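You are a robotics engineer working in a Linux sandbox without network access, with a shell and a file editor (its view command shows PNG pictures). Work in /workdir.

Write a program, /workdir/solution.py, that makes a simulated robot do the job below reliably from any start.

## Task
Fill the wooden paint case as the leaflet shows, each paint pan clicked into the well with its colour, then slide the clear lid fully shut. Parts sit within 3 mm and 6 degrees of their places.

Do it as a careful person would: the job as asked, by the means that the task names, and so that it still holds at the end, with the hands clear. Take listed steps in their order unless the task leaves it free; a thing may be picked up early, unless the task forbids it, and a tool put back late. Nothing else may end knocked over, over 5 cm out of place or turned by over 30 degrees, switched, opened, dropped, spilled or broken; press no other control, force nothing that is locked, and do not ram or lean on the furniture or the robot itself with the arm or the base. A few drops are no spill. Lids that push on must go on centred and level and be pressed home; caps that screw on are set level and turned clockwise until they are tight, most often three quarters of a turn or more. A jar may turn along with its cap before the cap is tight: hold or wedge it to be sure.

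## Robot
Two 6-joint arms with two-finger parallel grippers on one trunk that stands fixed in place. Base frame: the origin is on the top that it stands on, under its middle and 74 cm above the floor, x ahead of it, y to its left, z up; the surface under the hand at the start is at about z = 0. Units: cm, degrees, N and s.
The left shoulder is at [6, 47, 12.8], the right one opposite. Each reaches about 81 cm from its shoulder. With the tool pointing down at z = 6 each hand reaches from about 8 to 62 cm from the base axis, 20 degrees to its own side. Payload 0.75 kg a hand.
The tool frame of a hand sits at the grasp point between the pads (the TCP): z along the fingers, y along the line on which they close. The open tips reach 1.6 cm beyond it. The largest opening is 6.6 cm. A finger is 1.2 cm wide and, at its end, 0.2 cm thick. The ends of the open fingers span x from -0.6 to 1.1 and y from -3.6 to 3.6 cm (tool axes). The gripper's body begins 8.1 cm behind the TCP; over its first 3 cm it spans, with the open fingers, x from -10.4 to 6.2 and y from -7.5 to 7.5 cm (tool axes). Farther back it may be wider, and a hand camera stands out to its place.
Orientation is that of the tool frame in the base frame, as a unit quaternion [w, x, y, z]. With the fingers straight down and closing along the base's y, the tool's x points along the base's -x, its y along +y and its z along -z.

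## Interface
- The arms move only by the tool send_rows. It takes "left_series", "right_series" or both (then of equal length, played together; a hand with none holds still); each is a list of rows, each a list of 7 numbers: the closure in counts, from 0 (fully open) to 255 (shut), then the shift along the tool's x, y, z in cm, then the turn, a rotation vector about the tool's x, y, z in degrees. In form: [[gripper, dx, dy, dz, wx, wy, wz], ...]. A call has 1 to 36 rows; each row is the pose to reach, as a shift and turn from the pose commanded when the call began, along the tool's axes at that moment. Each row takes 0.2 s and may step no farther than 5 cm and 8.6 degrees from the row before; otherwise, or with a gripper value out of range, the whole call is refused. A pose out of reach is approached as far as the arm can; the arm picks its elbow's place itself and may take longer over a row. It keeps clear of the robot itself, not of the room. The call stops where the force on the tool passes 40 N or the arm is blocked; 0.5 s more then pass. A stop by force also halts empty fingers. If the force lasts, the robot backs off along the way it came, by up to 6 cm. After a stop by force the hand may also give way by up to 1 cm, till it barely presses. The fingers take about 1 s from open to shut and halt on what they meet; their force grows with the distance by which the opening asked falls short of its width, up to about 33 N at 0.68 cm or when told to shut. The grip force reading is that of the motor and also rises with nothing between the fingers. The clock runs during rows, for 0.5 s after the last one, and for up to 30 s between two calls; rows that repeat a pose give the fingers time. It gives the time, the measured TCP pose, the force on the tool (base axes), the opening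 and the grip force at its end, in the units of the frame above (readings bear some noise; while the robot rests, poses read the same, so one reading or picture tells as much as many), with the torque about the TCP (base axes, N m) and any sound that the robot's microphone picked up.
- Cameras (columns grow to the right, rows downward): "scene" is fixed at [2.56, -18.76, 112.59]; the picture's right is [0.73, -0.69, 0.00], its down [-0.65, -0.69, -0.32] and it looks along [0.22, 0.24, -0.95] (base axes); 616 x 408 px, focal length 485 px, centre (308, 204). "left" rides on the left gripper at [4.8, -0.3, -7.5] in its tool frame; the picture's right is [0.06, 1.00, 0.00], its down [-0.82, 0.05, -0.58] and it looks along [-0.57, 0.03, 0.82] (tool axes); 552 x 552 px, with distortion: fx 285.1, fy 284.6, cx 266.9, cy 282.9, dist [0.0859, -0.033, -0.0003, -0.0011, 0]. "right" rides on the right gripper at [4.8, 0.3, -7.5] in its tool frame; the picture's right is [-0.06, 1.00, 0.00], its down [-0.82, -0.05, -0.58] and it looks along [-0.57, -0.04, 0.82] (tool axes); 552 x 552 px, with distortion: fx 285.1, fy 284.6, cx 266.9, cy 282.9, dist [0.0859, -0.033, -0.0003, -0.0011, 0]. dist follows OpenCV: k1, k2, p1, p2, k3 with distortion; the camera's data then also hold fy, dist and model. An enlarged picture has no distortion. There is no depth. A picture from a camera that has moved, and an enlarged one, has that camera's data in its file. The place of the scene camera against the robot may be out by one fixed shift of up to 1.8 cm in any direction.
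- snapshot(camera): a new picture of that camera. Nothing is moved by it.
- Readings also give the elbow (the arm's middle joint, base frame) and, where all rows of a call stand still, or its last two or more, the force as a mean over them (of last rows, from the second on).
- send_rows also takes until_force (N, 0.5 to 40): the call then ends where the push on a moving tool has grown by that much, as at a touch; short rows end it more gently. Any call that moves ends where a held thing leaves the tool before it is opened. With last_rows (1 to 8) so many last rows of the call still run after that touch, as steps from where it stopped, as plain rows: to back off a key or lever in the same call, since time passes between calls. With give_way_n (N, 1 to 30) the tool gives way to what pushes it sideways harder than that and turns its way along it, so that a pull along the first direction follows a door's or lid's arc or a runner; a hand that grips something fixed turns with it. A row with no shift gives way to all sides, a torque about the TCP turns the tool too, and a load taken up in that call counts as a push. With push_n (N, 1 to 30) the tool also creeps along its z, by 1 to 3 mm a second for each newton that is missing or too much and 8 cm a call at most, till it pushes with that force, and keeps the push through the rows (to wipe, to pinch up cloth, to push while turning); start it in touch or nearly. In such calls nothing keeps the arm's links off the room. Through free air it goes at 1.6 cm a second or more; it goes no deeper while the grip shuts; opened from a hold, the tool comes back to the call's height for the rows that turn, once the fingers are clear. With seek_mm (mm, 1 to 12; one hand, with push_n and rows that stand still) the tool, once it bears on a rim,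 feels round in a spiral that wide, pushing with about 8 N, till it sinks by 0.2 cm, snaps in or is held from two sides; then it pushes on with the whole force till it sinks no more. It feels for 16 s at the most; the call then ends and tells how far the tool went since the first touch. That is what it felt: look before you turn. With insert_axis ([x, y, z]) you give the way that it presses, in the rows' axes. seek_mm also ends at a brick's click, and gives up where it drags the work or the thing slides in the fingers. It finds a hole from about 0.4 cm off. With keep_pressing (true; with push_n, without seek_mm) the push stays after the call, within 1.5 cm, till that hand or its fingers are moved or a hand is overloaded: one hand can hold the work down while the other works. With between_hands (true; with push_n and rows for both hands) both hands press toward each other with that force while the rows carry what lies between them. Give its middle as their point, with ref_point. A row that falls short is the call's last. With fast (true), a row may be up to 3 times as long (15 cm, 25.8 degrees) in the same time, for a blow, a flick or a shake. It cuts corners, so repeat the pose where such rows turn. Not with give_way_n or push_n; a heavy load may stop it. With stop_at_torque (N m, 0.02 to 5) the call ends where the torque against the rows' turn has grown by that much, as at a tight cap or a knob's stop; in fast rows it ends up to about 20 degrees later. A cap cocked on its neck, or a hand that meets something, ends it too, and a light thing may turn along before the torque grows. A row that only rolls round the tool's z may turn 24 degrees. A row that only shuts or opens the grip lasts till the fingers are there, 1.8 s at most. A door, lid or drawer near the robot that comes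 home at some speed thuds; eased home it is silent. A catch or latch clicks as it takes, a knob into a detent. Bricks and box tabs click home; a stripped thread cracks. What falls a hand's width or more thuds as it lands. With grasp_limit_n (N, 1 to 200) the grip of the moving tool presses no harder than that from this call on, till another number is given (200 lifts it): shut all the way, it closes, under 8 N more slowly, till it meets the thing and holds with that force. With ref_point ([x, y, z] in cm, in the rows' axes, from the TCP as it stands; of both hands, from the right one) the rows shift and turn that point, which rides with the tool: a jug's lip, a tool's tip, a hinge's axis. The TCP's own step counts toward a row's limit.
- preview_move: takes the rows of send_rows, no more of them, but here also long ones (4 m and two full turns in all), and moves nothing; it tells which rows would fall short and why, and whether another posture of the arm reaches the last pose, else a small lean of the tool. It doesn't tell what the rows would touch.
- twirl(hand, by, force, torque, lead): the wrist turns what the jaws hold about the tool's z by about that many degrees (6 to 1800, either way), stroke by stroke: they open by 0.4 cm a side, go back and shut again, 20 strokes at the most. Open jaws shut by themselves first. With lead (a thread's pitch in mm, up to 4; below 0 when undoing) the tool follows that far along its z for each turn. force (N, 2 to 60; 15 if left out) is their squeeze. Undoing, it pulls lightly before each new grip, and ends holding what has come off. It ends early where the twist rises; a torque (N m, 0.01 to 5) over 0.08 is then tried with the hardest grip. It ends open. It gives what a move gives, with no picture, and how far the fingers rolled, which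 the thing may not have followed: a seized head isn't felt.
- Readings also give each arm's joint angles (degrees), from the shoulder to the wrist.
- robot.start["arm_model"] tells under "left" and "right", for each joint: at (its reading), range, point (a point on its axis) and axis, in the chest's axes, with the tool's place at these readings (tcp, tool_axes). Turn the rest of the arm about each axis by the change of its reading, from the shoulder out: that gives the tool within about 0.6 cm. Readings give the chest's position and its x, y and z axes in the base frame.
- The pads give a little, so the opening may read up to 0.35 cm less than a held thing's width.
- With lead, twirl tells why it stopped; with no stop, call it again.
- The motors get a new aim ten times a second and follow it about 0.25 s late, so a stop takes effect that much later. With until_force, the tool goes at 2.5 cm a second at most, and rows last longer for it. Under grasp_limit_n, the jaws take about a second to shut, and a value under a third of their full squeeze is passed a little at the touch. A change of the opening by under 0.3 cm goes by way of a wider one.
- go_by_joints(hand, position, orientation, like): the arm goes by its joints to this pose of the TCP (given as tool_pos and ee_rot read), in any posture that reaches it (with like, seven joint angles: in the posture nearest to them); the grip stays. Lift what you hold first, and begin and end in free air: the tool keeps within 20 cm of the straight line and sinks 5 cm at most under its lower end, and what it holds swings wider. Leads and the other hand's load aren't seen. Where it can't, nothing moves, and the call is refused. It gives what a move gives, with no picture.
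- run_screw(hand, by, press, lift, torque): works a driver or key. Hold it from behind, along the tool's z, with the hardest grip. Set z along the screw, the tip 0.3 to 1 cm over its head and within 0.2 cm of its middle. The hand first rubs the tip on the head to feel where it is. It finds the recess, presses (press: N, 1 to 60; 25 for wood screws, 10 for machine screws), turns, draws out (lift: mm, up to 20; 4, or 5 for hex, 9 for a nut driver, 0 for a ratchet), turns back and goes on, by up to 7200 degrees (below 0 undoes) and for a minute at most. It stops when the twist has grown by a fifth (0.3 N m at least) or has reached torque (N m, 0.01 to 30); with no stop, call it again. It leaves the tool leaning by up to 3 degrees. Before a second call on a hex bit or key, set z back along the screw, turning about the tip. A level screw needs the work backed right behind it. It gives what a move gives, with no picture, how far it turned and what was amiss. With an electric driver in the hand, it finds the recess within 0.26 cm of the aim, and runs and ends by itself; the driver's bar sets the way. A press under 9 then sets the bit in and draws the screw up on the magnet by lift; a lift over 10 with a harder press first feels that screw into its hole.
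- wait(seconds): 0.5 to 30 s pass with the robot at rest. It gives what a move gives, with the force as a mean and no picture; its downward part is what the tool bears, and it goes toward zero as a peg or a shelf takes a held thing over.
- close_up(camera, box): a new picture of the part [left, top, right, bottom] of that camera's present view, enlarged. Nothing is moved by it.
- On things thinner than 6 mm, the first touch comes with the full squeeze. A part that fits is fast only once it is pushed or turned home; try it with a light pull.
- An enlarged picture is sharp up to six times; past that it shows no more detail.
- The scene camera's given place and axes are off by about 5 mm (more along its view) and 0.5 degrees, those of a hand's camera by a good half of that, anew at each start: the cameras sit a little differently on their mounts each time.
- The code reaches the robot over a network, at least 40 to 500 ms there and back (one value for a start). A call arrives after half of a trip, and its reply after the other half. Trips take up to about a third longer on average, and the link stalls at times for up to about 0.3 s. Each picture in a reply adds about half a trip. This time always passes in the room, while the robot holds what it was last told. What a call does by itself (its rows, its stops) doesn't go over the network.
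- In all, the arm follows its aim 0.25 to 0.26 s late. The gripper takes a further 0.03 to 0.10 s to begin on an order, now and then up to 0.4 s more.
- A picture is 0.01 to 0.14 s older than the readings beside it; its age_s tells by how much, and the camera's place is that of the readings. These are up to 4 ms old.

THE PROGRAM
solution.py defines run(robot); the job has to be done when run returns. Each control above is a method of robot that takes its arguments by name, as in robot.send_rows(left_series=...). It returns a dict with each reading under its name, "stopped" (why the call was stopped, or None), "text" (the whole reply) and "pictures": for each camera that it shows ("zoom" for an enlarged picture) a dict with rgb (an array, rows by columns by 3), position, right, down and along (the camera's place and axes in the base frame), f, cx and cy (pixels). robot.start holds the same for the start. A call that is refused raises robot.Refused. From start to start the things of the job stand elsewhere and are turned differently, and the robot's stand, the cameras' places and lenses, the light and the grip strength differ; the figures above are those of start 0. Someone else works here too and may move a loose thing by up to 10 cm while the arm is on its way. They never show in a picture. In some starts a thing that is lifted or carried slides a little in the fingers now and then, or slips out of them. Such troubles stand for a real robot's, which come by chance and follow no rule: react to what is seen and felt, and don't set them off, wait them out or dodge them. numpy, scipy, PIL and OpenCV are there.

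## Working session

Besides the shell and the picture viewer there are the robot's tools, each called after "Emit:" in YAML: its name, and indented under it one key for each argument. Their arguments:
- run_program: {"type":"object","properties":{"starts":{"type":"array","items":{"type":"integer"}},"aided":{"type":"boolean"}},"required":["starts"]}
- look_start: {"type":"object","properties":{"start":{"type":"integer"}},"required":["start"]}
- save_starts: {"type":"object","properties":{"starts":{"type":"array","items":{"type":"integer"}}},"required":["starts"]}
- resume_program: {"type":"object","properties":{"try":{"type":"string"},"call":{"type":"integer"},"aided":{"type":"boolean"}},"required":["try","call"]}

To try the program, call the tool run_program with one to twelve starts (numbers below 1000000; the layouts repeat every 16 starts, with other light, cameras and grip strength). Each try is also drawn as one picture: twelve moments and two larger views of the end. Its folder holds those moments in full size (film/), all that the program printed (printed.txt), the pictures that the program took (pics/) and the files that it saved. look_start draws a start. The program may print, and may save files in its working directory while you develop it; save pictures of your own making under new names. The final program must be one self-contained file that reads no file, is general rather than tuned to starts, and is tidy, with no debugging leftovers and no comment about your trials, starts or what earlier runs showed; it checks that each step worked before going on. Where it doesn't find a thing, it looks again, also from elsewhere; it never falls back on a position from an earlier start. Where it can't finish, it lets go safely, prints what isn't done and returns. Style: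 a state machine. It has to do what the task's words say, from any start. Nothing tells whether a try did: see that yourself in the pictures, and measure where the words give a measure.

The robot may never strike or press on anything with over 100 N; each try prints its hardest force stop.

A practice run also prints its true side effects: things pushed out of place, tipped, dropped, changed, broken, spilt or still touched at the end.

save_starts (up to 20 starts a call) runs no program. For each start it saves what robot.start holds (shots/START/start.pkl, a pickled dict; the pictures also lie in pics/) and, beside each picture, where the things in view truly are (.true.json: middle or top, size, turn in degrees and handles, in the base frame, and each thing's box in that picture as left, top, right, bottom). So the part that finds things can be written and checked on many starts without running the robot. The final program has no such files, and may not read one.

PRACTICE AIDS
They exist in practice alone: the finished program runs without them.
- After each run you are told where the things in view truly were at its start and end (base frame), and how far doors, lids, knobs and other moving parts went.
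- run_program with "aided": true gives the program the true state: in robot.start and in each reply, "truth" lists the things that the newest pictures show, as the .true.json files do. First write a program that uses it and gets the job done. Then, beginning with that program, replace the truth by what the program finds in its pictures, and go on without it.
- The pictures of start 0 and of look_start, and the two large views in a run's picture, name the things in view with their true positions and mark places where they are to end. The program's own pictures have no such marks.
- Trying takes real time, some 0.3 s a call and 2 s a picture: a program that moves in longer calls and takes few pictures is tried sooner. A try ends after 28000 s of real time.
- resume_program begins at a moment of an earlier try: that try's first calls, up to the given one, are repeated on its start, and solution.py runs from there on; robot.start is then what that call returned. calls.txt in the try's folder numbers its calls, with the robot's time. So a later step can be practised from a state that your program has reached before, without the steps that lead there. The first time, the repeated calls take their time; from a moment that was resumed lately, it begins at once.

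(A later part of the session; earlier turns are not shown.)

```bash
cd /workdir && sed -n 490,950p solution.py
```

```text
# ---------------------------------------------------------------------------------------------
# Pictures and edge fitting
# ---------------------------------------------------------------------------------------------

TABLE_TINT = np.array([1.07, 1.0, 0.82])
PAINT = dict(red=(2, 9, 0.6), orange=(22, 8, 0.66), yellow=(44, 8, 0.66),
             green=(131, 30, 0.36), blue=(222, 18, 0.45), purple=(277, 22, 0.36))
PINK = (350, 14, 0.3)

# What grows across an edge, toward its inside, as weights on red, green and blue.
BRIGHT, DARK, WHITE, ANY = (0.34, 0.33, 0.33), (-0.34, -0.33, -0.33), (0, 0, 1), (0, 0, 0)
TINT = dict(red=(1, -0.5, -0.5), orange=(1, 0, -1), yellow=(0.5, 0.5, -1),
            green=(-0.8, 1, -0.2), blue=(-0.8, -0.2, 1), purple=(0.3, -1, 0.7))

Blob = namedtuple("Blob", "colour pixel outline")
Fit = namedtuple("Fit", "pose score count weight")


def camera_pose(picture):
    u, _, v = np.linalg.svd(np.array([picture["right"], picture["down"], picture["along"]]).T)
    return pose(picture["position"], u @ v)


def segment(a, b, inward, contrast, spacing=0.4):
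    """Samples along a straight edge: place, direction, way to the inside, contrast."""
    a, b = np.array(a, float), np.array(b, float)
    n = max(2, round(norm(b - a) / spacing))
    places = a + ((np.arange(n) + 0.7) / (n + 0.4))[:, None] * (b - a)
    return np.c_[places, np.tile(np.r_[(b - a) / norm(b - a), inward, contrast], (n, 1))]


def rectangle(xs, ys, z, contrast, spacing=0.4, corner=0.0):
    edges = []
    for k, s in ((0, 1), (1, -1)):
        edges.append(segment((xs[0] + corner, ys[k], z), (xs[1] - corner, ys[k], z), (0, s, 0),
                             contrast, spacing))
        edges.append(segment((xs[k], ys[0] + corner, z), (xs[k], ys[1] - corner, z), (s, 0, 0),
                             contrast, spacing))
    return np.concatenate(edges)


def circle(centre, radius, z, contrast, n=24):
    out = ring(1, 0, n)
    return np.c_[ring(radius, z, n, centre), np.cross(UP, out), -out, np.tile(contrast, (n, 1))]


def silhouette(points, eye, contrast, spacing=0.2):
    """Samples along the outline that a convex cloud of points shows to the eye."""
    middle = points.mean(axis=0)
    along = (middle - eye) / norm(middle - eye)
    across = np.linalg.svd(along[None])[2][1:]
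    seen = (points - eye) @ across.T / np.maximum((points - eye) @ along, 0.1)[:, None]
    loop = points[cv2.convexHull(seen.astype(np.float32), returnPoints=False)[:, 0]]
    loop = np.r_[loop, loop[:1]]
    length = np.cumsum(np.r_[0, norm(np.diff(loop, axis=0), axis=1)])
    marks = np.arange(spacing / 2, length[-1], spacing)
    k = np.searchsorted(length, marks) - 1
    direction = (loop[k + 1] - loop[k]) / (length[k + 1] - length[k])[:, None]
    places = loop[k] + direction * (marks - length[k])[:, None]
    return np.c_[places, direction, middle - places, np.tile(contrast, (len(k), 1))]


def moved(T, edges):
    return np.c_[apply(T, edges[:, :3]), edges[:, 3:6] @ T[:3, :3].T, edges[:, 6:9] @ T[:3, :3].T, edges[:, 9:]]


def white_balance(rgb):
    """Gains that give the table, which fills most of the picture, its usual tint."""
    pixels = rgb[:240:3, ::3].reshape(-1, 3).astype(float)
    light = pixels.max(axis=1)
    plain = pixels[(light > 90) & (light < 250) & (pixels.min(axis=1) > 0.6 * light)]
    return TABLE_TINT / np.median(plain / plain[:, 1:2], axis=0) if len(plain) > 500 else np.ones(3)


class View:
    """A picture of a hand camera, with the joints at which it was taken."""

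    def __init__(self, arm, picture):
        self.arm, self.q, self.width = arm, arm.q.copy(), arm.width
        self.rgb, self.gains = picture["rgb"], (arm.balance / 255).astype(np.float32)
        self.focal = np.array([picture["f"], picture.get("fy", picture["f"])], float)
        self.centre = np.array([picture["cx"], picture["cy"]], float) - 0.5
        self.lens = np.array(picture.get("dist", np.zeros(5)), float)
        self.size = np.array(self.rgb.shape[1::-1])
        self.place()

    @property
    @lru_cache(maxsize=1)
    def smooth(self):
        return cv2.GaussianBlur(self.rgb * self.gains, (0, 0), 0.7)

    @property
    @lru_cache(maxsize=1)
    def hsv(self):
        return cv2.cvtColor(self.smooth, cv2.COLOR_RGB2HSV)

    def place(self):
        """Put the camera and the fingers where the arm's present calibration has them."""
        self.pose, self.tool = self.arm.camera(self.q), self.arm.forward(self.q)
        self.back, self.eye = inv(self.pose), self.pose[:3, 3]
        self.hand = [solid.at(self.tool) for solid in finger_solids(self.width)]

    def from_joints(self, q):
        """What the camera would have in view at other joint angles, with the fingers open."""
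        other = copy.copy(self)
        other.q, other.width = q, WIDEST
        other.place()
        return other

    def project(self, points):
        c = apply(self.back, points)
        x, y = (c[:, :2] / np.maximum(c[:, 2:], 1e-3)).T
        k1, k2, p1, p2, k3 = self.lens
        r = np.minimum(x * x + y * y, 2.2)
        gain = 1 + r * (k1 + r * (k2 + r * k3))
        x, y = np.clip(x, -9, 9), np.clip(y, -9, 9)
        bent = np.c_[x * gain + 2 * p1 * x * y + p2 * (r + 2 * x * x),
                     y * gain + 2 * p2 * x * y + p1 * (r + 2 * y * y)]
        return bent * self.focal + self.centre

    def on_plane(self, pixels, z):
        """Where the pixels' rays meet the level plane at height z."""
        plain = ((np.reshape(pixels, (-1, 1, 2)) - self.centre) / self.focal).astype(float)
        plain = cv2.undistortPoints(plain, np.eye(3), self.lens)[:, 0]
        rays = np.c_[plain, np.ones(len(plain))] @ self.pose[:3, :3].T
        reach = (z - self.eye[2]) / np.minimum(rays[:, 2], -1e-3)
        return self.eye + rays * np.where(reach > 0, reach, 1e4)[:, None]

    def sees(self, points, covers=(), margin=0.1, border=3):
        """Which points lie in the picture, hidden neither by the fingers nor by the covers."""
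        pixels = self.project(points)
        seen = np.all((pixels > border) & (pixels < self.size - 1 - border), axis=1)
        for solids, grown in ((self.hand, 0.12), (covers, margin)):
            for solid in solids:
                seen &= ~solid.hides(points, self.eye, grown)
        return seen

    def sample(self, pixels):
        pixels = pixels.astype(np.float32)
        return cv2.remap(self.smooth, pixels[..., 0], pixels[..., 1], cv2.INTER_LINEAR,
                         borderMode=cv2.BORDER_REPLICATE)

    def mask(self, hue, spread, saturation):
        h, s, v = self.hsv.transpose(2, 0, 1)
        return (np.abs(wrap(h - hue)) < spread) & (s > saturation) & (v > 0.13)

    def is_white(self, point):
        """Whether the picture is light and without colour round a point."""
        pixels = self.project(point + ring(0.4, 0, 6))
        _, saturation, value = cv2.cvtColor(self.sample(pixels[None]), cv2.COLOR_RGB2HSV)[0].T
        return saturation.max() < 0.25 and value.mean() > 0.8 * np.median(self.hsv[::8, ::8, 2])

    @staticmethod
    def patches(mask, colour=None, least=12):
        outlines = cv2.findContours(mask.astype(np.uint8), cv2.RETR_EXTERNAL, cv2.CHAIN_APPROX_NONE)[0]
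        blobs = []
        for outline in outlines:
            m = cv2.moments(outline)
            if m["m00"] >= least:
                blobs.append(Blob(colour, np.array([m["m10"], m["m01"]]) / m["m00"], outline[:, 0]))
        return blobs

    def paint_blobs(self, least=12):
        return [blob for colour in PAINT for blob in self.patches(self.mask(*PAINT[colour]), colour, least)]

    def footprint(self, blob, z):
        """Middle, length, width and direction of a blob, were it to lie at height z."""
        points = self.on_plane(blob.outline, z)[:, :2].astype(np.float32)
        middle, (a, b), angle = cv2.minAreaRect(points)
        return np.array(middle), max(a, b), min(a, b), angle if a >= b else angle + 90

    def find_edges(self, pixels, normals, contrast, reach):
        """Search along the normals for each edge: its distance and whether there is one."""
        steps = np.arange(-reach - 0.5, reach + 0.6, 0.5)
        profile = self.sample(pixels[:, None] + steps[:, None] * normals[:, None])
        slope = (profile[:, 2:] - profile[:, :-2]) / (profile.mean(axis=(1, 2))[:, None, None] + 0.08)
        steps = steps[1:-1]
        signed = np.einsum("nsc,nc->ns", slope, contrast)
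        strength = np.where(contrast.any(axis=1)[:, None], signed, norm(slope, axis=2) * 0.6)
        peaks = np.zeros_like(strength)
        inner = strength[:, 1:-1]
        peaks[:, 1:-1] = inner * ((inner >= strength[:, :-2]) & (inner >= strength[:, 2:]))
        k = np.clip((np.sqrt(np.maximum(peaks, 0)) * (1 - 0.5 * (steps / reach) ** 2)).argmax(axis=1),
                    1, len(steps) - 2)
        rows = np.arange(len(k))
        a, b, c = strength[rows, k - 1], strength[rows, k], strength[rows, k + 1]
        fine = np.clip(0.5 * (a - c) / np.minimum(a - 2 * b + c, -1e-9), -0.5, 0.5)
        return steps[k] + 0.5 * fine, peaks[rows, k] > 0.025

    def fit(self, edges_for, start, sigma, reach=8.0, covers=(), frame=None):
        """Fit an edge model, beginning at the pose start.

        sigma tells how far the pose may be from start, as shift and turn in the given frame.
        The score is the share of the visible samples that have an edge where the model has one.
        """
        frame = start if frame is None else frame
        rest = inv(frame) @ start
        prior = np.diag(1 / np.square(sigma))
        x, T = np.zeros(6), start
        stages = [reach] + [r for r in (14, 9, 6, 4, 2.5) if r < reach] + [2.0, 2.0]
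        for stage in stages:
            edges = edges_for(apply(inv(T), self.eye))
            edges = edges[self.sees(apply(T, edges[:, :3]), covers)]
            if len(edges) < 8:
                return Fit(start, 0.0, 0, np.zeros((6, 6)))
            points = edges[:, :3]
            pixels = self.project(apply(T, points))
            along = self.project(apply(T, points + 0.01 * edges[:, 3:6])) - pixels
            inside = self.project(apply(T, points + 0.01 * edges[:, 6:9])) - pixels
            normals = along[:, ::-1] * [-1, 1] / (norm(along, axis=1)[:, None] + 1e-12)
            normals *= np.where((normals * inside).sum(axis=1) < 0, -1, 1)[:, None]
            offset, found = self.find_edges(pixels, normals, edges[:, 9:], stage)
            slopes = np.array([((self.project(apply(frame @ twist(x + d) @ rest, points)) - pixels)
                                * normals).sum(axis=1) * 1e3 for d in 1e-3 * np.eye(6)]).T
            step = np.zeros(6)
            for scale in (0.7, 0.5, 0.35, 0.25, 0.25):
                weight = found / (1 + ((offset - slopes @ step) / (scale * stage)) ** 2)
                weighted = slopes.T * weight
                step = np.linalg.solve(weighted @ slopes + prior, weighted @ offset - prior @ x)
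            x += step
            T = frame @ twist(x) @ rest
        good = found & (np.abs(offset - slopes @ step) < 1.0)
        return Fit(T, good.mean(), int(good.sum()), weighted @ slopes)

    def find_outline(self, edges, floor, covers, least):
        """Level poses, up to half a turn, at which a flat edge model matches the picture, the best first."""
        scale, span, tint = 5.0, min(1.2 * self.eye[2], 40.0), edges[0, 9:]
        middle = self.eye[:2] + 0.3 * self.eye[2] * self.pose[:2, 2]
        axis = np.arange(-span, span, 1 / scale)
        grid = np.dstack([*np.meshgrid(middle[0] + axis, middle[1] + axis),
                          np.full((len(axis),) * 2, floor + edges[0, 2])])
        coarse = grid[2::4, 2::4]
        seen = self.sees(coarse.reshape(-1, 3), covers).reshape(coarse.shape[:2]).astype(np.float32)
        pixels = self.project(grid.reshape(-1, 3)).reshape(*grid.shape[:2], 2)
        shade = np.log(self.sample(pixels) + 0.03) @ tint.astype(np.float32)
        slopes = np.array(np.gradient(shade)[::-1])
        slopes *= cv2.resize(cv2.erode(seen, None), shade.shape) / (norm(slopes, axis=0) + 0.03)
        half = int(norm(edges[:, :2], axis=1).max() * scale) + 3
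        best, yaws = np.zeros((2, *shade.shape), np.float32)
        for yaw in np.linspace(0, 180, int(half * 1.5), endpoint=False):
            R = turn(z=yaw)
            columns, rows = (edges[:, :3] @ R[:2].T * scale + half).round().astype(int).T
            match = 0
            for slope, inward in zip(slopes, R[:2] @ edges[:, 6:9].T * np.sign(edges[:, 9:] @ tint)):
                template = np.zeros((2 * half + 1,) * 2, np.float32)
                np.add.at(template, (rows, columns), inward / len(edges))
                match = match + cv2.filter2D(slope, -1, template, borderType=cv2.BORDER_CONSTANT)
            yaws[match > best] = yaw
            best = np.maximum(best, match)
        peaks = np.argwhere((best > least) & (best == cv2.dilate(best, np.ones((21, 21)))))
        return [flat(*grid[row, column, :2], yaws[row, column], floor)
                for row, column in sorted(peaks, key=lambda peak: -best[tuple(peak)])]

    def constellation(self, marks, slack):
        """Level poses at which coloured discs (colour, x, y, z, radius) match the paint blobs."""
        blobs = self.paint_blobs(least=5)
        pairs = []
        for k, (colour, x, y, z, radius) in enumerate(marks):
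            for blob in (b for b in blobs if b.colour == colour):
                place = self.on_plane(blob.pixel, z)[0]
                size = math.sqrt(cv2.contourArea(blob.outline) / np.pi) + 0.5
                if 0.5 < size * apply(self.back, place)[2] / self.focal[0] / radius < 1.5:
                    pairs.append((k, complex(x, y), complex(*place[:2])))
        if len(pairs) < 3:
            return []
        mark, model, seen = map(np.array, zip(*pairs))
        guesses = {}
        for i, j in itertools.combinations(range(len(pairs)), 2):
            if abs(model[j] - model[i]) < 1:
                continue
            spin = (seen[j] - seen[i]) / (model[j] - model[i])
            if abs(abs(spin) - 1) > slack:
                continue
            error = np.abs(seen[i] + spin * (model - model[i]) - seen)
            hits = np.flatnonzero(error < 0.3 + 2.5 * slack)
            if len(set(mark[hits])) >= 3:
                a, b = model[hits], seen[hits]
                spin = np.vdot(a - a.mean(), b - b.mean())
                origin = b.mean() - a.mean() * spin / abs(spin)
                guesses[tuple(hits)] = (len(set(mark[hits])),
                                        flat(origin.real, origin.imag, np.angle(spin, deg=True)))
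        return sorted(guesses.values(), key=lambda guess: -guess[0])


# ---------------------------------------------------------------------------------------------
# The things.  Each has its origin under its middle; the case's x points to its open end.
# ---------------------------------------------------------------------------------------------

WELL_FLOOR, TRAY_TOP, GROOVE_FLOOR, CASE_TOP = 1.75, 2.2, 3.4, 4.3
LIPS_END = 10.1
WELLS = dict(red=(2.7, 4.4), orange=(-2.3, 4.4), yellow=(-7.3, 4.4),
             green=(2.7, -0.6), blue=(-2.3, -0.6), purple=(-7.3, -0.6))
RECESSES = dict(palette=((5.625, 9.775), (-2.475, 6.275)), eraser=((5.325, 9.675), (-5.975, -3.825)),
                brush=((-9.95, 4.35), (-5.6, -4.2)))
CASE_WALLS = [box((-11.5, 10.1), (7.6, 8.6), (0, CASE_TOP)), box((-11.5, 10.1), (-8.6, -7.6), (0, CASE_TOP)),
              box((-11.5, -10.5), (-8.6, 8.6), (0, CASE_TOP)), box((10.5, 11.5), (-8.6, 8.6), (0, GROOVE_FLOOR))]
TRAY = box((-10.5, 10.5), (-7.6, 7.6), (0, TRAY_TOP))
# The strips in which fingers would shut on the guides of the brush.
BRUSH_GUIDES = [box(xs, (-7.6, -2.2), (0, 2.6)) for xs in ((-6.2, -5.4), (-0.2, 0.6))]
CASE_BLOCK = box((-11.5, 11.5), (-8.6, 8.6), (0, CASE_TOP))
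PAINT_RADIUS, PAINT_LEVEL = 1.44, 1.5
LID_TOP, KNOB_X = 0.3, 10.0


def rounded_block(length, width, height, corner, bevel):
    """Points on a block with round upright corners and bevelled upper and lower edges."""
    points = []
    for a in np.radians([0, 30, 60, 90]):
        radius, rise = corner - bevel * (1 - math.cos(a)), bevel * (1 - math.sin(a))
        for z in (rise, height - rise):
            arc = ring(radius, z, 24)
            arc[:, :2] += np.sign(arc[:, :2].round(9)) * [length / 2 - corner, width / 2 - corner]
            points.append(arc)
    return np.concatenate(points)


PAN_SKIN = rounded_block(3.2, 3.2, 1.5, 1.6, 0.12)
ERASER_SKIN = rounded_block(4.2, 2.0, 1.5, 0.2, 0.15)
PALETTE_SKIN = rounded_block(4.0, 8.6, 1.5, 0.5, 0.08)
BRUSH_SKIN = np.concatenate([ring(r, x, 24)[:, [2, 0, 1]] + (0, 0, 0.6)
                             for x, r in ((-3.65, 0.6), (5.3, 0.6), (6.9, 0.3), (7.0, 0.2))])
BRISTLE_SKIN = np.concatenate([ring(r, x, 12)[:, [2, 0, 1]] + (0, 0, 0.6)
                               for x, r in ((-7.0, 0.03), (-6.4, 0.33), (-5.8, 0.42), (-5.4, 0.38))])
KNOB_SKIN = rounded_block(1.6, 5.6, 1.8, 0.15, 0.1) + (KNOB_X, 0, LID_TOP)
KNOB = box((KNOB_X - 0.8, KNOB_X + 0.8), (-2.8, 2.8), (0, 2.1))


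def pan_edges(colour):
    return lambda eye: circle((0, 0), PAINT_RADIUS, PAINT_LEVEL, TINT[colour], 48)


def whole_pan_edges(colour):
    def edges(eye):
        outline, facing = silhouette(PAN_SKIN, eye, ANY), eye[2] - PAINT_LEVEL > 0.2 * norm(eye)
        return np.r_[outline, pan_edges(colour)(eye)] if facing else outline
    return edges


def eraser_edges(eye):
    return silhouette(ERASER_SKIN, eye, (1, -1, 0))


def brush_edges(eye):
    handle, bristles = silhouette(BRUSH_SKIN, eye, TINT["red"]), silhouette(BRISTLE_SKIN, eye, ANY)
    ferrule = circle((0, 0), 0.6, -3.65, TINT["red"], 20)[:, [2, 0, 1, 5, 3, 4, 6, 7, 8, 9, 10, 11]]
    ferrule[:, 6:9] = (1, 0, 0)
    ferrule = ferrule[ferrule[:, 1:3] @ (eye[1:] - (0, 0.6)) > 0.25 * norm(eye[1:])]
    ferrule[:, 2] += 0.6
    return np.r_[handle[handle[:, 0] > -3.6], ferrule, bristles[bristles[:, 0] < -5.45]]


PALETTE_RIM = np.concatenate([rectangle((-1.72, 1.72), ys, 1.5, DARK, 0.2, 0.3)
                              for ys in ((-4.02, -0.15), (0.15, 4.02))])
LID_FRAME = np.r_[rectangle((-9.63, 10.27), (-7.16, 7.16), LID_TOP, TINT["blue"], 0.3, 0.5),
                  rectangle((-9.31, 9.97), (-6.86, 6.86), LID_TOP, -np.array(TINT["blue"]), 0.3, 0.4)]


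def palette_edges(eye):
    return np.r_[PALETTE_RIM, silhouette(PALETTE_SKIN, eye, ANY, 0.3)]


def lid_edges(eye):
    frame = LID_FRAME[~KNOB.hides(LID_FRAME[:, :3], eye, 0.1)]
    return np.r_[frame, silhouette(KNOB_SKIN, eye, TINT["orange"], 0.2)]


def case_edges(eye, filled):
    sunk = []
    for colour, well in WELLS.items():
        if colour in filled:
            sunk.append(circle(well, PAINT_RADIUS, WELL_FLOOR + PAINT_LEVEL, DARK, 32))
        else:
            sunk += [circle(well, 0.9, WELL_FLOOR, TINT[colour]), circle(well, 1.66, TRAY_TOP, DARK)]
    sunk += [rectangle(*sides, TRAY_TOP, DARK, 0.3) for name, sides in RECESSES.items() if name not in filled]
    sunk = np.concatenate([*sunk, rectangle((-10.5, 10.5), (-7.6, 7.6), TRAY_TOP, TINT["blue"], corner=0.3)])
    for wall in CASE_WALLS:
        sunk = sunk[~wall.hides(sunk[:, :3], eye, -0.02)]
    rim = []
    for s, top in ((1, GROOVE_FLOOR), (-1, CASE_TOP)):
        rim += [segment((s * 10.5, -7.6, top), (s * 10.5, 7.6, top), (s, 0, 0), BRIGHT),
                segment((-10.5, s * 7.6, CASE_TOP), (10.1, s * 7.6, CASE_TOP), (0, s, 0), BRIGHT)]
        # A wall's outer edge stands out only where the wall's outer face is not in view.
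        if s * eye[0] < 11.5:
            rim.append(segment((s * 11.5, -7.6, top), (s * 11.5, 7.6, top), (-s, 0, 0), ANY))
        if s * eye[1] < 8.6:
            rim.append(segment((-11.5, s * 8.6, CASE_TOP), (10.1, s * 8.6, CASE_TOP), (0, -s, 0), ANY))
    return np.concatenate([sunk, *rim])


def finger_edges(eye):
    lines = (((-0.15, 1.65), (0.82, 1.65), (0, -1)), ((-0.15, 1.65), (-0.68, -1.9), (1, 0)),
             ((0.84, 1.65), (1.32, 0.2), (-1, 0)))
    return np.concatenate([segment((a[0], y, a[1]), (b[0], y, b[1]), (inward[0], 0, inward[1]), DARK, 0.1)
                           for a, b, inward in lines for y in (-WIDEST / 2, WIDEST / 2)])


def case_solids(case):
    return [solid.at(case) for solid in (*CASE_WALLS, TRAY)]


def case_marks(filled):
    return [(colour, *well, WELL_FLOOR + PAINT_LEVEL, PAINT_RADIUS) if colour in filled
            else (colour, *well, WELL_FLOOR, 0.9) for colour, well in WELLS.items()]


# A grip: its place, the direction in which the fingers close, its width, the fingertips' height.
Grip = namedtuple("Grip", "x y closing width tips")
# period: the turn after which the part looks the same.  seat: its pose in the case.
Part = namedtuple("Part", "edges solids grips period seat")
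PARTS = {colour: Part(pan_edges(colour), [post(1.6, 0, 1.5)], [Grip(0, 0, 90, 3.2, 0.75)], 15,
                      flat(*well, z=WELL_FLOOR)) for colour, well in WELLS.items()}
PARTS["palette"] = Part(palette_edges, [box((-2, 2), (-4.3, 4.3), (0, 1.5))],
                        [Grip(0, 0, 90, 0.3, 0.6), Grip(0, 0, 0, 4.0, 0.7)], 180, flat(7.7, 1.9, z=WELL_FLOOR))
PARTS["eraser"] = Part(eraser_edges, [box((-2.1, 2.1), (-1, 1), (0, 1.5))],
                       [Grip(0, 0, 90, 2.0, 0.7), Grip(0, 0, 0, 4.2, 0.7)], 180, flat(7.5, -4.9, z=WELL_FLOOR))
PARTS["brush"] = Part(brush_edges, [box((-7, 7), (-0.6, 0.6), (0, 1.2))],
                      [Grip(x, 0, 90, 1.2, 0.28) for x in (1.4, 0, -1.4)], 360, flat(-2.8, -4.9, z=1.9))
PARTS["lid"] = Part(lid_edges, [box((-11, 11), (-8, 8), (0, LID_TOP)), KNOB],
                    [Grip(KNOB_X, 0, 0, 1.6, 0.55)], 360, flat(0.45, 0, z=GROOVE_FLOOR))

# A part that has fallen over counts as a shape of its own.  A quarter turn, which brings its x up,
# makes it the next shape; TURNS gives that shape and its frame.
SHAPES, TURNS = dict(PARTS), {}
POSTURES = {name: [name] for name in PARTS}


def add_posture(part, posture, edges, depth, height, grip, period, spin=0):
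    name, after = f"{part} {posture}", POSTURES[part][-1]
    frame = pose((-depth / 2, 0, height / 2), turn(y=90)) @ flat(0, 0, spin)
    upright = frame @ TURNS[after][1] if after in TURNS else frame
    SHAPES[name] = Part(lambda eye: moved(upright, edges(apply(inv(upright), eye))),
                        [solid.at(upright) for solid in PARTS[part].solids], [grip], period, None)
    TURNS[name] = after, frame
    POSTURES[part].append(name)


for paint in WELLS:
    add_posture(paint, "on its side", whole_pan_edges(paint), 1.5, 3.2, Grip(0.33, 0, 90, 3.2, 0.8), 360)
    add_posture(paint, "upside down", whole_pan_edges(paint), 3.2, 1.5, Grip(0, 0, 90, 3.2, 0.3), 15)
add_posture("eraser", "on its side", eraser_edges, 1.5, 2.0, Grip(0.33, 0, 90, 4.2, 0.3), 180, spin=90)
# The outline of a fallen pan, as seen from above, and its height.
FALLEN_PAN = {"on its side": (rectangle((-0.75, 0.75), (-1.6, 1.6), 1.6, WHITE, 0.2), 3.2),
              "upside down": (circle((0, 0), 1.6, 1.5, WHITE, 48), 1.5)}

CASE_GRIPS = [Grip(-11, 1.9, 0, 1.0, 2.7), Grip(0.2, 8.1, 90, 1.0, 2.7), Grip(0.2, -8.1, 90, 1.0, 2.7)]
LID_NOSE = np.array([-11.0, 0.0, 0.0])
LID_ENTRY = flat(21.9, 0, z=GROOVE_FLOOR)  # the lid with its nose on the ledge of the open end

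LEAFLET = Solid(np.r_[corners((-21, 21), (-9.9, 9.7), (0,)), corners((-21, 21), (5.2, 6.0), (26.5,))])
LEAFLET_MARKS = [(colour, x, y, z, 0.6) for colours, xs, y, z in (
    (PAINT, (-6.43, -3.83, -1.15, 3.57, 6.28, 8.97), 3.52, 23.32),
    (("yellow", "orange", "red"), (12.2, 14.16, 16.13), -5.5, 7.53),
    (("purple", "blue", "green"), (12.2, 14.16, 16.13), -6.48, 5.82)) for colour, x in zip(colours, xs)]
CARTON = box((-7.5, 7.5), (-10, 10), (0, 13))
CARDBOARD = (32, 12, 0.42)
ARM_BASE = [post(8.0, 0, 17)]
MAST = [post(5.3, 0, 5), post(3.6, 5, 10), post(2.0, 10, 110)]


# ---------------------------------------------------------------------------------------------
# Finding things in a picture
```

```bash
cd /workdir && sed -n 950,1490p solution.py
```

```text
# Finding things in a picture
# ---------------------------------------------------------------------------------------------

LEVEL = [0.8, 0.8, 0.06, 0.2, 0.2, 6]
ASKEW = [0.8, 0.8, 0.4, 8, 8, 6]


def fallen_pans(view, colour, posture, floor, covers):
    """Rough poses of a pan that shows its white outside, with their x toward the paint."""
    outline, top = FALLEN_PAN[posture]
    paint = [view.on_plane(blob.pixel, floor + outline[0, 2])[0]
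             for blob in view.patches(view.mask(*PAINT[colour]), least=4)]
    for T in view.find_outline(outline, floor, covers, 0.3):
        if view.is_white(T[:3, 3] + top * UP):
            shows_paint = any(norm(place[:2] - T[:2, 3]) < 1.8 for place in paint)
            yield T if shows_paint == (apply(inv(T), view.eye)[0] > 0) else T @ flat(0, 0, 180)


def guesses_for(view, name, floor, covers):
    """Rough poses of a part, were it to stand at height floor."""
    if name == "palette":
        return view.find_outline(PALETTE_RIM, floor, covers, 0.3)[:3]
    if name == "lid":
        return [T @ end @ flat(shift, 0) for T in view.find_outline(LID_FRAME, floor, covers, 0.2)[:2]
                for end in (pose(), flat(0.65, 0, 180)) for shift in (0, -0.7, 0.7)]
    part, _, posture = name.partition(" ")
    if posture and part in WELLS:
        return list(itertools.islice(fallen_pans(view, part, posture, floor, covers), 4))
    colour, z, lengths, widths = dict(
        eraser=(PINK, 1.0, (3.4, 6.2), (1.5, 4.2)),
        brush=(PAINT["red"], 0.6, (7.5, 12.5), (0.6, 2.2))).get(
        part, (PAINT.get(part), PAINT_LEVEL, (2.2, 3.7), (1.7, 3.5)))
    guesses = []
    for blob in view.patches(view.mask(*colour), least=40):
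        middle, length, width, yaw = view.footprint(blob, floor + z)
        if lengths[0] < length < lengths[1] and widths[0] < width < widths[1]:
            T = flat(*middle, yaw, floor)
            if name == "brush":
                guesses += [T @ flat(0, 0, flip) @ flat(-1.65, 0) for flip in (0, 180)]
            else:
                guesses += [T, T @ flat(0, 0, 90)] if part == "eraser" else [T]
    return guesses


def spot(view, name, covers, floor=0.0):
    """The best fit of a part that stands on the table, or lies at about the height floor, or None."""
    edges, least, best = SHAPES[name].edges, 0.85 if floor and name in TURNS else 0.68, None
    for guess in guesses_for(view, name, floor, covers):
        distance = norm(guess[:3, 3] - view.eye)
        if distance < 60 and view.sees(apply(guess, edges(apply(inv(guess), view.eye))[:, :3]), covers).mean() > 0.5:
            fit = view.fit(edges, guess, ASKEW if floor else LEVEL, np.clip(200 / distance, 5, 14), covers)
            if fit.score > least and (best is None or fit.score * fit.count > best.score * best.count):
                best = fit
    if best and name == "lid" and view.sees(apply(best.pose, KNOB.points), covers).mean() < 0.5:
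        return None  # only its knob tells which way round the lid lies
    return best


def righted(name, T):
    """The level pose that has the part's grip where the pose T has it."""
    grip, level = SHAPES[name].grips[0], levelled(T)
    point = (grip.x, grip.y, grip.tips)
    return raised(pose(apply(T, point) - apply(level, point)) @ level, max(0.0, 0.05 - T[2, 3]))


def locate(view, shapes, scene):
    """Which of a part's shapes lies on the table, or else on or against something, and its level pose."""
    walls = [] if "lid" in shapes else case_solids(scene.case)
    others = [solid.at(T).grown(0.3) for name, T in scene.loose.items() for solid in SHAPES[name].solids]
    for floors, covers in (([0.0], scene.covers()), ([0.7, TRAY_TOP, GROOVE_FLOOR], scene.fixtures + walls)):
        found = []
        for name in shapes:
            hiding = covers + (others if name in TURNS else [])
            fits = list(filter(None, (spot(view, name, hiding, floor) for floor in floors)))
            if fits:
                fit = max(fits, key=lambda fit: fit.score * fit.count)
                place = righted(name, fit.pose) if floors[0] else levelled(fit.pose)
                found.append((fit.score + 0.05 * (name in PARTS), name, place))
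        if found:
            return max(found, key=lambda option: option[0])[1:]
    return None, None


def seated(view, case, name):
    """Whether the view shows the part sitting in its place; and its pose, if it is seen there or next to it."""
    part = PARTS[name]
    seat = case @ part.seat
    covers = [] if name == "lid" else case_solids(case)
    level = view.fit(part.edges, seat, [0.4, 0.3, 0.02, 0.2, 0.2, 3], 8, covers)
    error = untwist(inv(seat) @ level.pose)
    if level.score < 0.7:
        return False, None
    place = levelled(level.pose, part.seat[2, 3])
    if name not in ("palette", "eraser"):
        return norm(error[:2]) < 0.25 and abs(error[5]) < 3.5, place
    # These two fit their recesses closely: a corner that sticks out is caught on the rim.
    tilted, points = view.fit(part.edges, level.pose, [0.4, 0.3, 0.3, 5, 5, 3], 6, covers), part.solids[0].points
    aside, above = (apply(inv(seat) @ fit.pose, points) - points for fit in (level, tilted))
    return np.abs(aside[:, :2]).max() < 0.19 and above[:, 2].max() < 0.25, place


def under_lips(case, lid):
    """Whether the lid has its nose in the grooves of the case."""
    x, y, z = apply(inv(case) @ lid, LID_NOSE)
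    return x < LIPS_END and abs(y) < 1 and abs(z - GROOVE_FLOOR) < 0.6


def spot_leaflet(views):
    """Pose of the leaflet, from the coloured discs printed on it."""
    found = [guess for view in views for guess in view.constellation(LEAFLET_MARKS, 0.12)[:1]
             if guess[0] >= 5]
    if not found:
        return None
    most = max(hits for hits, _ in found)
    return flat(*np.median([(*T[:2, 3], yaw_of(T)) for hits, T in found if hits >= most - 2], axis=0))


def spot_carton(views, covers):
    """Pose of the stock carton: where its outline covers the most cardboard and the least else."""
    step, maps, seeds = 6, [], []
    for view in views:
        pixels = np.mgrid[:view.size[1]:step, :view.size[0]:step][::-1].reshape(2, -1).T
        places = view.on_plane(pixels, 0.0)
        usable = view.sees(places, covers, 1.0) & (norm(places - view.eye, axis=1) < 120)
        brown = view.mask(*CARDBOARD)[::step, ::step].astype(np.uint8)
        brown = cv2.morphologyEx(brown, cv2.MORPH_OPEN, np.ones((5, 5), np.uint8))
        maps.append(usable.reshape(brown.shape) * (2.0 * brown - 1))
        seeds += list(view.on_plane(pixels, 6.0)[maps[-1].ravel() > 0][::60, :2])

    def match(x):
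        total, points = 0, apply(flat(*x), CARTON.points)
        for view, votes in zip(views, maps):
            if apply(view.back, points)[:, 2].min() > 3:
                outline = cv2.convexHull((view.project(points) / step).round().astype(np.int32))
                total += (cv2.fillConvexPoly(np.zeros(votes.shape), outline, 1) * votes).sum()
        return total

    seeds = [(*seed, 0.0) for seed in seeds if abs(seed[0]) < 75 and abs(seed[1]) < 65]
    if not seeds:
        return None
    best = np.array(max(seeds, key=match))
    for stride in (4, 4, 2, 2, 1, 1, 0.5):
        best = max((best + d * stride for d in corners((-1, 0, 1), (-1, 0, 1), (-3, 0, 3))), key=match)
    return flat(*best) if match(best) > 200 else None


def spot_case(view, filled, expected=None, loose=False, covers=(), least_score=0.62):
    """The fit of the case, looked for where it is expected and then by its coloured discs."""
    sigma = [1.5, 1.5, 2, 4, 4, 5] if loose else [0.6, 0.6, 0.07, 0.25, 0.25, 3]

    def fit_from(guess, least_count):
        parts = [solid.at(guess @ PARTS[name].seat).grown(-0.25) for name in filled if name != "lid"
                 for solid in PARTS[name].solids]
        fit = view.fit(lambda eye: case_edges(eye, filled), guess, sigma, 14 if loose else 9,
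                       [*covers, *parts])
        return fit if fit.score > least_score and fit.count > least_count else None

    found = None if expected is None else fit_from(expected, 50)
    for _, guess in [] if found else view.constellation(case_marks(filled), 0.25 if loose else 0.08)[:3]:
        found = found or fit_from(guess, 90)
    return found


# ---------------------------------------------------------------------------------------------
# Calibration
# ---------------------------------------------------------------------------------------------

# A camera's measured pose against the case, or against its own fingers if q is None.
Sighting = namedtuple("Sighting", "arm q camera weight")


def sighting(view, fit, q, floor):
    spread = inv(fit.weight + 1e-3 * np.eye(6)) + np.diag(np.square(floor))
    return Sighting(view.arm, q, inv(fit.pose) @ view.pose, np.linalg.cholesky(inv(spread)).T)


def finger_sighting(view):
    view.hand = []
    fit = view.fit(finger_edges, view.tool, [0.4, 0.4, 0.4, 0.3, 0.3, 0.3], 18)
    view.place()
    return [sighting(view, fit, None, [0.07] * 3 + [1.0] * 3)] if fit.score > 0.6 else []


def calibrate(arms, sightings, case):
    """Fit the arms' calibrations and the pose of the case to the sightings.

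    Gives that pose, and for each sighting whether it agrees with the result.
    """
    def errors(x):
        back, cals = inv(flat(*x[:3])), x[3:].reshape(len(arms), -1)
        rows = list(cals / CAL_SIGMA)
        for arm, q, camera, weight in sightings:
            cal = cals[arms.index(arm)]
            model = arm.mount @ twist(cal[6:12]) if q is None else back @ arm.camera(q, cal)
            rows.append(weight @ untwist(model @ inv(camera)))
        return np.concatenate(rows)

    start = np.concatenate([(*case[:2, 3], yaw_of(case)), *(arm.cal for arm in arms)])
    x = least_squares(errors, least_squares(errors, start, method="lm").x, loss="cauchy", f_scale=3).x
    for arm, cal in zip(arms, x[3:].reshape(len(arms), -1)):
        arm.cal = cal
    misses = norm(errors(x)[len(x) - 3:].reshape(-1, 6), axis=1)
    return flat(*x[:3]), misses < 12


# ---------------------------------------------------------------------------------------------
# Planning
# ---------------------------------------------------------------------------------------------

PAD = np.array([0.2, 0.0, 1.15])
HOVER = 5.0
CLEAR_SIGHT = np.array([-0.2, 0.0, 0.98])  # the middle of what a hand camera sees past the fingers

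PITCHES = (0, 12, -12, 24, -24, 35, -35)
TURNING = ((0, -38), (180, 52))  # flip and pitch from which the hand clears the table after a quarter turn

# Ways from one pose to another, the shortest first: the least height, the greatest distance from
# the shoulder, and steps aside or round the shoulder after the start and before the goal.
STEPS = [pose(step) for step in ring(10, 0, 8)] + [flat(0, 0, angle) for angle in (-30, 30, -60, 60)]
WAYS = [(height, radius, pose(), pose()) for height, radius in
        sorted(itertools.product((0, 8, 10, 13, 18, 24, 30), (99, 50, 43, 36, 28)),
               key=lambda way: way[0] + 0.4 * (55 - min(way[1], 55)))]
WAYS += [(height, radius, *steps) for height, radius in ((8, 99), (13, 50), (24, 43), (13, 36), (13, 28), (20, 24))
         for step in STEPS for steps in ((step, pose()), (pose(), step))]

# thing: what is put down in the end.  hold: pose in the tool frame of what is taken.  source: where
# that lies.  spot: where it is to be put on the table, or None if it goes into the case.
Plan = namedtuple("Plan", "thing cost arm pitch hold width opening source spot")


def hold_for(grip, flip, pitch):
    """Pose of a part in the tool frame when it is held by the given grip."""
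    lean = math.radians(pitch)
    height = grip.tips + 0.7 * abs(math.sin(lean)) + (FINGERTIP - PAD[2]) * math.cos(lean)
    return inv(tool_down((grip.x, grip.y, height), grip.closing - 90 + flip, pitch) @ pose(-PAD))


def spins_of(name):
    """The turns after which a part looks the same."""
    return [flat(0, 0, spin) for spin in range(0, 360, SHAPES[name].period)]


def load_points(solids, hold):
    """Points on the edges of a held part, in the tool frame."""
    points = []
    for solid in solids:
        low, high = solid.points.min(axis=0), solid.points.max(axis=0)
        axes = [np.linspace(a, b, 2 + int((b - a) / 2.5)) for a, b in zip(low, high)]
        points.append(corners(*axes))
    return apply(hold, np.concatenate(points))


def cheapest(options):
    """What the option with the least cost offers, or None."""
    return min(options, key=lambda option: option[0], default=(None, None))[1]


def clearance(points, solids):
    return min(solid.distance(points).min() for solid in solids)


def drag_path(start, end):
    """Poses of the case on its way across the table: it is shifted first and then turned."""
    shift, spin = end[:3, 3] - start[:3, 3], wrap(yaw_of(end) - yaw_of(start))
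    shifts = [pose(shift * share) @ start for share in np.linspace(0, 1, 2 + int(norm(shift) / 2))]
    return shifts + [shifts[-1] @ flat(0, 0, a) for a in np.linspace(0, spin, 2 + int(abs(spin) / 6))[1:]]


def tow_path(start, end, hold):
    """Tool poses for dragging the case.  The wall twists between the pads, so the hand turns ahead of it."""
    path = []
    for case in drag_path(start, end):
        T = case @ inv(hold)
        T[:3, :3] = turn(z=np.clip(0.6 * wrap(yaw_of(case) - yaw_of(start)), -12, 12)) @ T[:3, :3]
        path.append(T)
    return path


class Scene:
    """What is known of the table, and the planning of moves in it."""

    def __init__(self, arms):
        self.arms = arms
        self.case = None
        self.fixtures = MAST + [solid.at(flat(*arm.shoulder[:2])) for arm in arms for solid in ARM_BASE]
        self.loose = {}
        self.filled = set()
        self.failures = Counter()  # of parts, by arm and pitch

    def covers(self):
        return self.fixtures + [CASE_BLOCK.at(self.case)]

    def obstacles(self, arm, without=()):
        solids = [solid.grown(1.0) for solid in self.fixtures]
        if "hand" not in without:
            solids += self.other(arm).solids(self.other(arm).q)
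        places = dict(self.loose)
        if self.case is not None and "case" not in without:
            solids += [solid.at(self.case) for solid in CASE_WALLS]
            places.update({name: self.case @ PARTS[name].seat for name in self.filled})
        return solids + [solid.at(T) for name, T in places.items() if name not in without
                         for solid in SHAPES[name].solids]

    def stance_cost(self, arm, T, hand, solids, least=0.12, rises=(0, 1.5, HOVER)):
        """How awkward it is to come down on the tool pose T; infinite if it cannot be done."""
        path = [arm.joints(raised(T, rise)) for rise in rises]
        if any(q is None for q in path) or np.abs(path[0] - path[-1]).max() > 60:
            return math.inf
        room = min(clearance(arm.skin(q, hand), solids) for q in path)
        if room < least:
            return math.inf
        elbow, roll, bend = path[-1][2], abs(path[0][5]), min(q[4] for q in path)
        return (4 * max(0, 0.9 - room) + max(0, 55 - elbow) / 12 + max(0, 35 - bend) / 8
                + roll / 300 + max(0, roll - 152) / 4)

    def best_stance(self, arm, hold, places, width, solids):
        hand, back = hand_points(width), inv(hold)
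        return min(((self.stance_cost(arm, T @ back, hand, solids), T) for T in places),
                   key=lambda option: option[0])

    def run_in_cost(self, arm, hold):
        """How awkward it is to slide the lid in."""
        hand, solids = hand_points(2.5), self.obstacles(arm, ["case", "lid", "hand"])
        points = load_points(PARTS["lid"].solids, self.case @ LID_ENTRY @ flat(1.5, 0))
        if clearance(points, solids) < 0:
            return math.inf
        cost = max(self.stance_cost(arm, self.case @ LID_ENTRY @ flat(-depth, 0) @ inv(hold), hand, solids,
                                    rises=(0, 2.2)) for depth in (-1.5, 7.5, 22.5))
        return cost if cost < math.inf and any(self.watchpoints(arm, hold)) else math.inf

    def placing_cost(self, name, arm, hold, width, spot=None):
        """How awkward it is to put a part, held like this, on a spot or into the case."""
        if name == "lid" and spot is None:
            return self.run_in_cost(arm, hold)
        end = self.case @ PARTS[name].seat if spot is None else spot
        return self.best_stance(arm, hold, [end @ spin for spin in spins_of(name)],
                                width + 0.5, self.obstacles(arm, [name, "hand"]))[0]

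    def picking(self, name, arm, hold, width, source):
        """How awkward it is to pick a part up like this, with the opening and its turn that suit best."""
        places, solids = [source @ spin for spin in spins_of(name)], self.obstacles(arm, [name, "hand"])
        if name == "brush" and source[2, 3] > 0:
            solids += [solid.at(self.case) for solid in BRUSH_GUIDES]
        options = []
        for slack, extra in ((2.0, 0), (1.0, 1)):
            cost, place = self.best_stance(arm, hold, places, width + slack, solids)
            options.append((cost + extra, width + slack, place))
            if cost < 1:
                break
        return min(options, key=lambda option: option[0])

    def ways_to_hold(self, name):
        """Each arm, pitch, hold and width for a part, with what that choice costs."""
        grips, flips = SHAPES[name].grips, (0, 180) if SHAPES[name].period == 360 else (0,)
        for grip, pitch, arm, flip in itertools.product(grips, PITCHES, self.arms, flips):
            cost = abs(pitch) / 12 + 0.1 * (pitch < 0) + 1.5 * grips.index(grip)
            cost += 1.5 * self.failures[name, arm.side, pitch]
            yield cost, arm, pitch, hold_for(grip, flip, pitch), grip.width

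    def can_place(self, name, most):
        return any(self.placing_cost(name, arm, hold, width) + abs(pitch) / 12 < most
                   for _, arm, pitch, hold, width in self.ways_to_hold(name) if abs(pitch) / 12 < most)

    def can_pick(self, name, most):
        return any(self.picking(name, arm, hold, width, self.loose[name])[0] + abs(pitch) / 12 < most
                   for _, arm, pitch, hold, width in self.ways_to_hold(name) if abs(pitch) / 12 < most)

    def with_case_at(self, case):
        other = copy.copy(self)
        other.case = case
        return other

    def suits(self, name):
        """Whether the case stands where the part goes in easily, and out of the way of its picking."""
        return self.can_place(name, 2.5) and (self.can_pick(name, 3.5)
                                              or not self.with_case_at(None).can_pick(name, 2))

    def plan(self, name, source, spot=None):
        """The best way for one arm to take a part from source to a spot or into the case, or None."""
        if name in TURNS and spot is None:
            return self.plan_turn(name, source)
        best, least = None, math.inf
        for cost, arm, pitch, hold, width in self.ways_to_hold(name):
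            cost += self.placing_cost(name, arm, hold, width, spot) if cost < least else 0
            if cost < least:
                picking, opening, start = self.picking(name, arm, hold, width, source)
                if cost + picking < least:
                    least = cost + picking
                    best = Plan(name, least, arm, pitch, hold, width, opening, start, spot)
        return best

    def plan_turn(self, name, source):
        """The best way to give a fallen part a quarter turn where it lies on the table, or None."""
        (after, frame), grip, plans = TURNS[name], SHAPES[name].grips[0], []
        opening, solids = min(grip.width + 2, WIDEST), self.obstacles(None, [name, "hand"])
        hand = hand_points(opening)
        for arm, (flip, pitch), spin in itertools.product(self.arms, TURNING, spins_of(name)):
            hold, start = hold_for(grip, flip, pitch), source @ spin
            spot = start @ pose(R=turn(y=-90) @ frame[:3, :3])
            ends = start @ inv(hold), spot @ inv(hold @ frame)
            cost = sum(self.stance_cost(arm, T, hand, solids, least=1.0) for T in ends)
            if cost < math.inf:
                cost += 0.5 * (pitch > 0) + 1.5 * self.failures[after, arm.side, pitch]
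                plans.append(Plan(after, cost, arm, pitch, hold, grip.width, opening, start, spot))
        return min(plans, key=lambda plan: plan.cost, default=None)

    def free_spots(self, name, near):
        """Level poses at which a part would lie clear of everything else, the nearest first."""
        part, solids = SHAPES[name], self.obstacles(None, [name, "hand"]) + [CASE_BLOCK.at(self.case)]
        points = load_points(part.solids, np.eye(4))
        spots = [flat(x, y, yaw) for x in range(16, 50, 4) for y in range(-40, 41, 4)
                 for yaw in range(0, part.period, 45)]
        for spot in sorted(spots, key=lambda spot: apart(spot, near)):
            if clearance(apply(spot, points), solids) > 2.5:
                yield spot

    def plan_relay(self, name, steepest):
        """A way to take a part to a free spot from which it goes into the case at a small pitch, or None."""
        options = []
        near, most = (self.loose[name], 600) if name in TURNS else (flat(28, 0), 120)
        for spot in itertools.islice(self.free_spots(name, near), most):
            second = self.plan(name, spot)
            first = second and abs(second.pitch) <= steepest and self.plan(name, self.loose[name], spot)
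            if first:
                options.append((first.cost + second.cost, first))
                if options[-1][0] < 2.5 or len(options) > 10:
                    break
        return cheapest(options)

    def plan_drag(self, names):
        """A way to drag the case by a wall toward the nearest pose that suits the parts, if there is need."""
        if all(self.suits(name) for name in names):
            return None
        hand, solids = hand_points(2.4), self.obstacles(None, ["case", "hand"])
        skin = load_points([CASE_BLOCK], np.eye(4))
        room = min(0.5, clearance(apply(self.case, skin), solids) - 0.2)
        moves = corners(range(-16, 17, 4), range(-16, 17, 4), range(-180, 180, 15))
        for dx, dy, spin in sorted(moves, key=lambda move: norm(move / (5, 5, 30)))[1:]:
            end = pose((dx, dy, 0)) @ self.case @ flat(0, 0, spin)
            if any(clearance(apply(T, skin), solids) < room for T in drag_path(self.case, end)[::-1]):
                continue
            if not all(self.with_case_at(end @ flat(*error)).suits(name)
                       for error in ((0, 0, 0), (1.5, 0, 5), (1.5, 0, -5)) for name in names):
                continue
            spot, plans = end @ flat(0, 0, np.clip(spin, -45, 45) - spin), []
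            for arm, grip, flip, pitch in itertools.product(self.arms, CASE_GRIPS, (0, 180), PITCHES[:3]):
                hold = hold_for(grip, flip, pitch)
                path = tow_path(self.case, spot, hold)
                cost = max(self.stance_cost(arm, T, hand, solids) for T in path)
                if cost < 2 and np.abs(np.diff([arm.joints(T) for T in path], axis=0)).max() < 30:
                    cost += abs(pitch) / 12 + 1.5 * self.failures["case", arm.side, pitch]
                    plans.append(Plan("case", cost, arm, pitch, hold, grip.width, 2.4, self.case, spot))
            if plans:
                return min(plans, key=lambda plan: plan.cost)
        return None

    def next_move(self, name, may_detour):
        """The plan for a loose part: straight into the case, or first a move that makes that easier."""
        direct, detour = self.plan(name, self.loose[name]), None
        if name in TURNS:
            detour = None if direct and direct.cost < 4 and self.loose[name][2, 3] == 0 else self.plan_relay(name, 90)
        elif may_detour and self.loose[name][2, 3] > 0:
            detour = None if direct and name == "lid" else self.plan_relay(name, 90)
        elif may_detour:
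            if name == "brush" and "lid" in self.loose:  # the brush would slide in a case that is dragged later
                detour = self.plan_drag(["lid", name])
            detour = detour or self.plan_drag([name])
            if not detour and not (direct and abs(direct.pitch) <= 12):
                detour = self.plan_relay(name, 12 if direct else 90)
        return detour or direct

    def other(self, arm):
        return next(other for other in self.arms if other is not arm)

    def viewpoints(self, arm, points, beside, keep_off=()):
        """Tool poses, with their costs, from which the hand camera looks at the points past the solids beside it."""
        middle, hand = points.mean(axis=0), hand_points(WIDEST)
        solids = [*self.obstacles(arm, ["hand", "lid"]), *beside, *keep_off]
        for distance, pitch, roll in itertools.product((19, 23, 28), range(-12, 61, 12), range(-135, 136, 45)):
            T = tool_down(middle, arm.heading(middle), pitch) @ flat(0, 0, roll)
            T = T @ pose(-arm.mount[:3, 3] - distance * CLEAR_SIGHT)
            cost = self.stance_cost(arm, T, hand, solids, least=2.0, rises=(0,))
            if cost < math.inf:
                seen = arm.last_view.from_joints(arm.joints(T)).sees(points, self.fixtures + beside).mean()
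                if seen > 0.4:
                    yield 10 * (1 - seen) + cost + distance / 8 + abs(pitch) / 40, T

    def watchpoints(self, arm, hold):
        """Viewpoints of the other hand for the lid's way in: slanting, to show its height, but not grazing."""
        helper, mouth = self.other(arm), apply(self.case, corners((4, 9, 14, 19), (-8, 0, 8), (GROOVE_FLOOR,)))
        before, inside = (arm.solids(arm.joints(self.case @ LID_ENTRY @ flat(-depth, 0, z=rise) @ inv(hold)))
                          for depth, rise in ((-1.5, 2.2), (7.5, 0)))
        for cost, T in self.viewpoints(helper, mouth, before, [solid.grown(2.0) for solid in inside]):
            x, y, z = (inv(self.case @ LID_ENTRY) @ T @ helper.mount)[:3, 3]
            if x < LID_NOSE[0] - 5:
                yield cost + max(0, 40 - math.degrees(math.atan2(z, math.hypot(x, y)))) / 8, T

    def route(self, arm, goal, hand, solids, hold=None):
        """A clear joint path to the goal: up, in and aside if need be, across, and down again."""
        start, end = arm.tool, arm.joints(goal)
        if end is None:
            raise Trouble(f"the {arm.side} hand cannot reach where it has to go")
        upright = hold is not None and tilt_of(start @ hold) < 30

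        def via(T, height, radius):
            out = T[:2, 3] - arm.shoulder[:2]
            return pose((*(out * min(0, radius / norm(out) - 1)), max(0, height - T[2, 3]))) @ T

        def across(A, B):
            first, last = arm.joints(A), arm.joints(B)
            if first is None or last is None:
                return None
            path = []
            for share in np.linspace(0, 1, 2 + int(np.abs(last - first).max() / 3))[1:]:
                q = first + share * (last - first)
                T = arm.forward(q)
                T[2, 3] = A[2, 3] + share * (B[2, 3] - A[2, 3])
                if upright and 0 < share < 1:
                    up = (T @ hold)[:3, 2]
                    T[:3, :3] = turn(*np.degrees(np.cross(up, UP))) @ T[:3, :3]
                mended = arm.joints(T)
                path.append(mended if mended is not None and np.abs(mended - q).max() < 30 else q)
            return path

        def clear(path, margin):
            return all(clearance(arm.skin(q, hand), solids) > margin for q in path)

        near = [clearance(arm.skin(q, hand), solids) - 0.15 for q in (arm.q, end)]
        for margin in (1.5, np.clip(min(near), 0.2, 1.0)):
            for height, radius, first, last in WAYS:
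                A, D = via(start, height, radius), via(goal, height, radius)
                B, C = (pose(arm.shoulder) @ step @ pose(-arm.shoulder) @ T for step, T in ((first, A), (last, D)))
                legs = [arm.line(start, A), arm.line(A, B), across(B, C), arm.line(C, D), arm.line(D, goal)]
                bounds = (near[0], near[0], margin, near[1], near[1])
                if all(legs) and all(clear(leg, min(margin, bound)) for leg, bound in zip(legs, bounds)):
                    return sum(legs, [])
        raise Trouble(f"there is no clear way for the {arm.side} hand")


# ---------------------------------------------------------------------------------------------
# The job
```

```bash
cd /workdir && ls; cat dev/sh.sh; ls -d runs/* 2>/dev/null | tail -15; ls -d */ 
```

```text
dev
pics
runs
shots
solution.py
src
start0
tmp
show () 
{ 
    f=/workdir/runs/$1/log.txt; [ -f $f ] || f=/workdir/runs/$1/printed.txt
    awk -v a="$2" -v b="$3" '{split($1,t,"/"); if(t[2]!="") c=t[2]+0; if(c>=a&&c<=b) print}' $f | cut -c1-200
}
ctx(){ f=/workdir/runs/$1/log.txt; n=$(grep -n "$2" $f | head -1 | cut -d: -f1); sed -n "$((n-$3)),$((n+$4))p" $f | grep -v "STATE\| line \| lower \| case (a" | cut -c1-170; echo ----; }
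runs/037_start79
runs/037_start80
runs/037_start81
runs/038_start82
runs/038_start83
runs/038_start84
runs/038_start85
runs/038_start86
runs/038_start87
runs/038_start88
runs/038_start89
runs/038_start90
runs/038_start91
runs/038_start92
runs/038_start93
dev/
pics/
runs/
shots/
src/
start0/
tmp/
```

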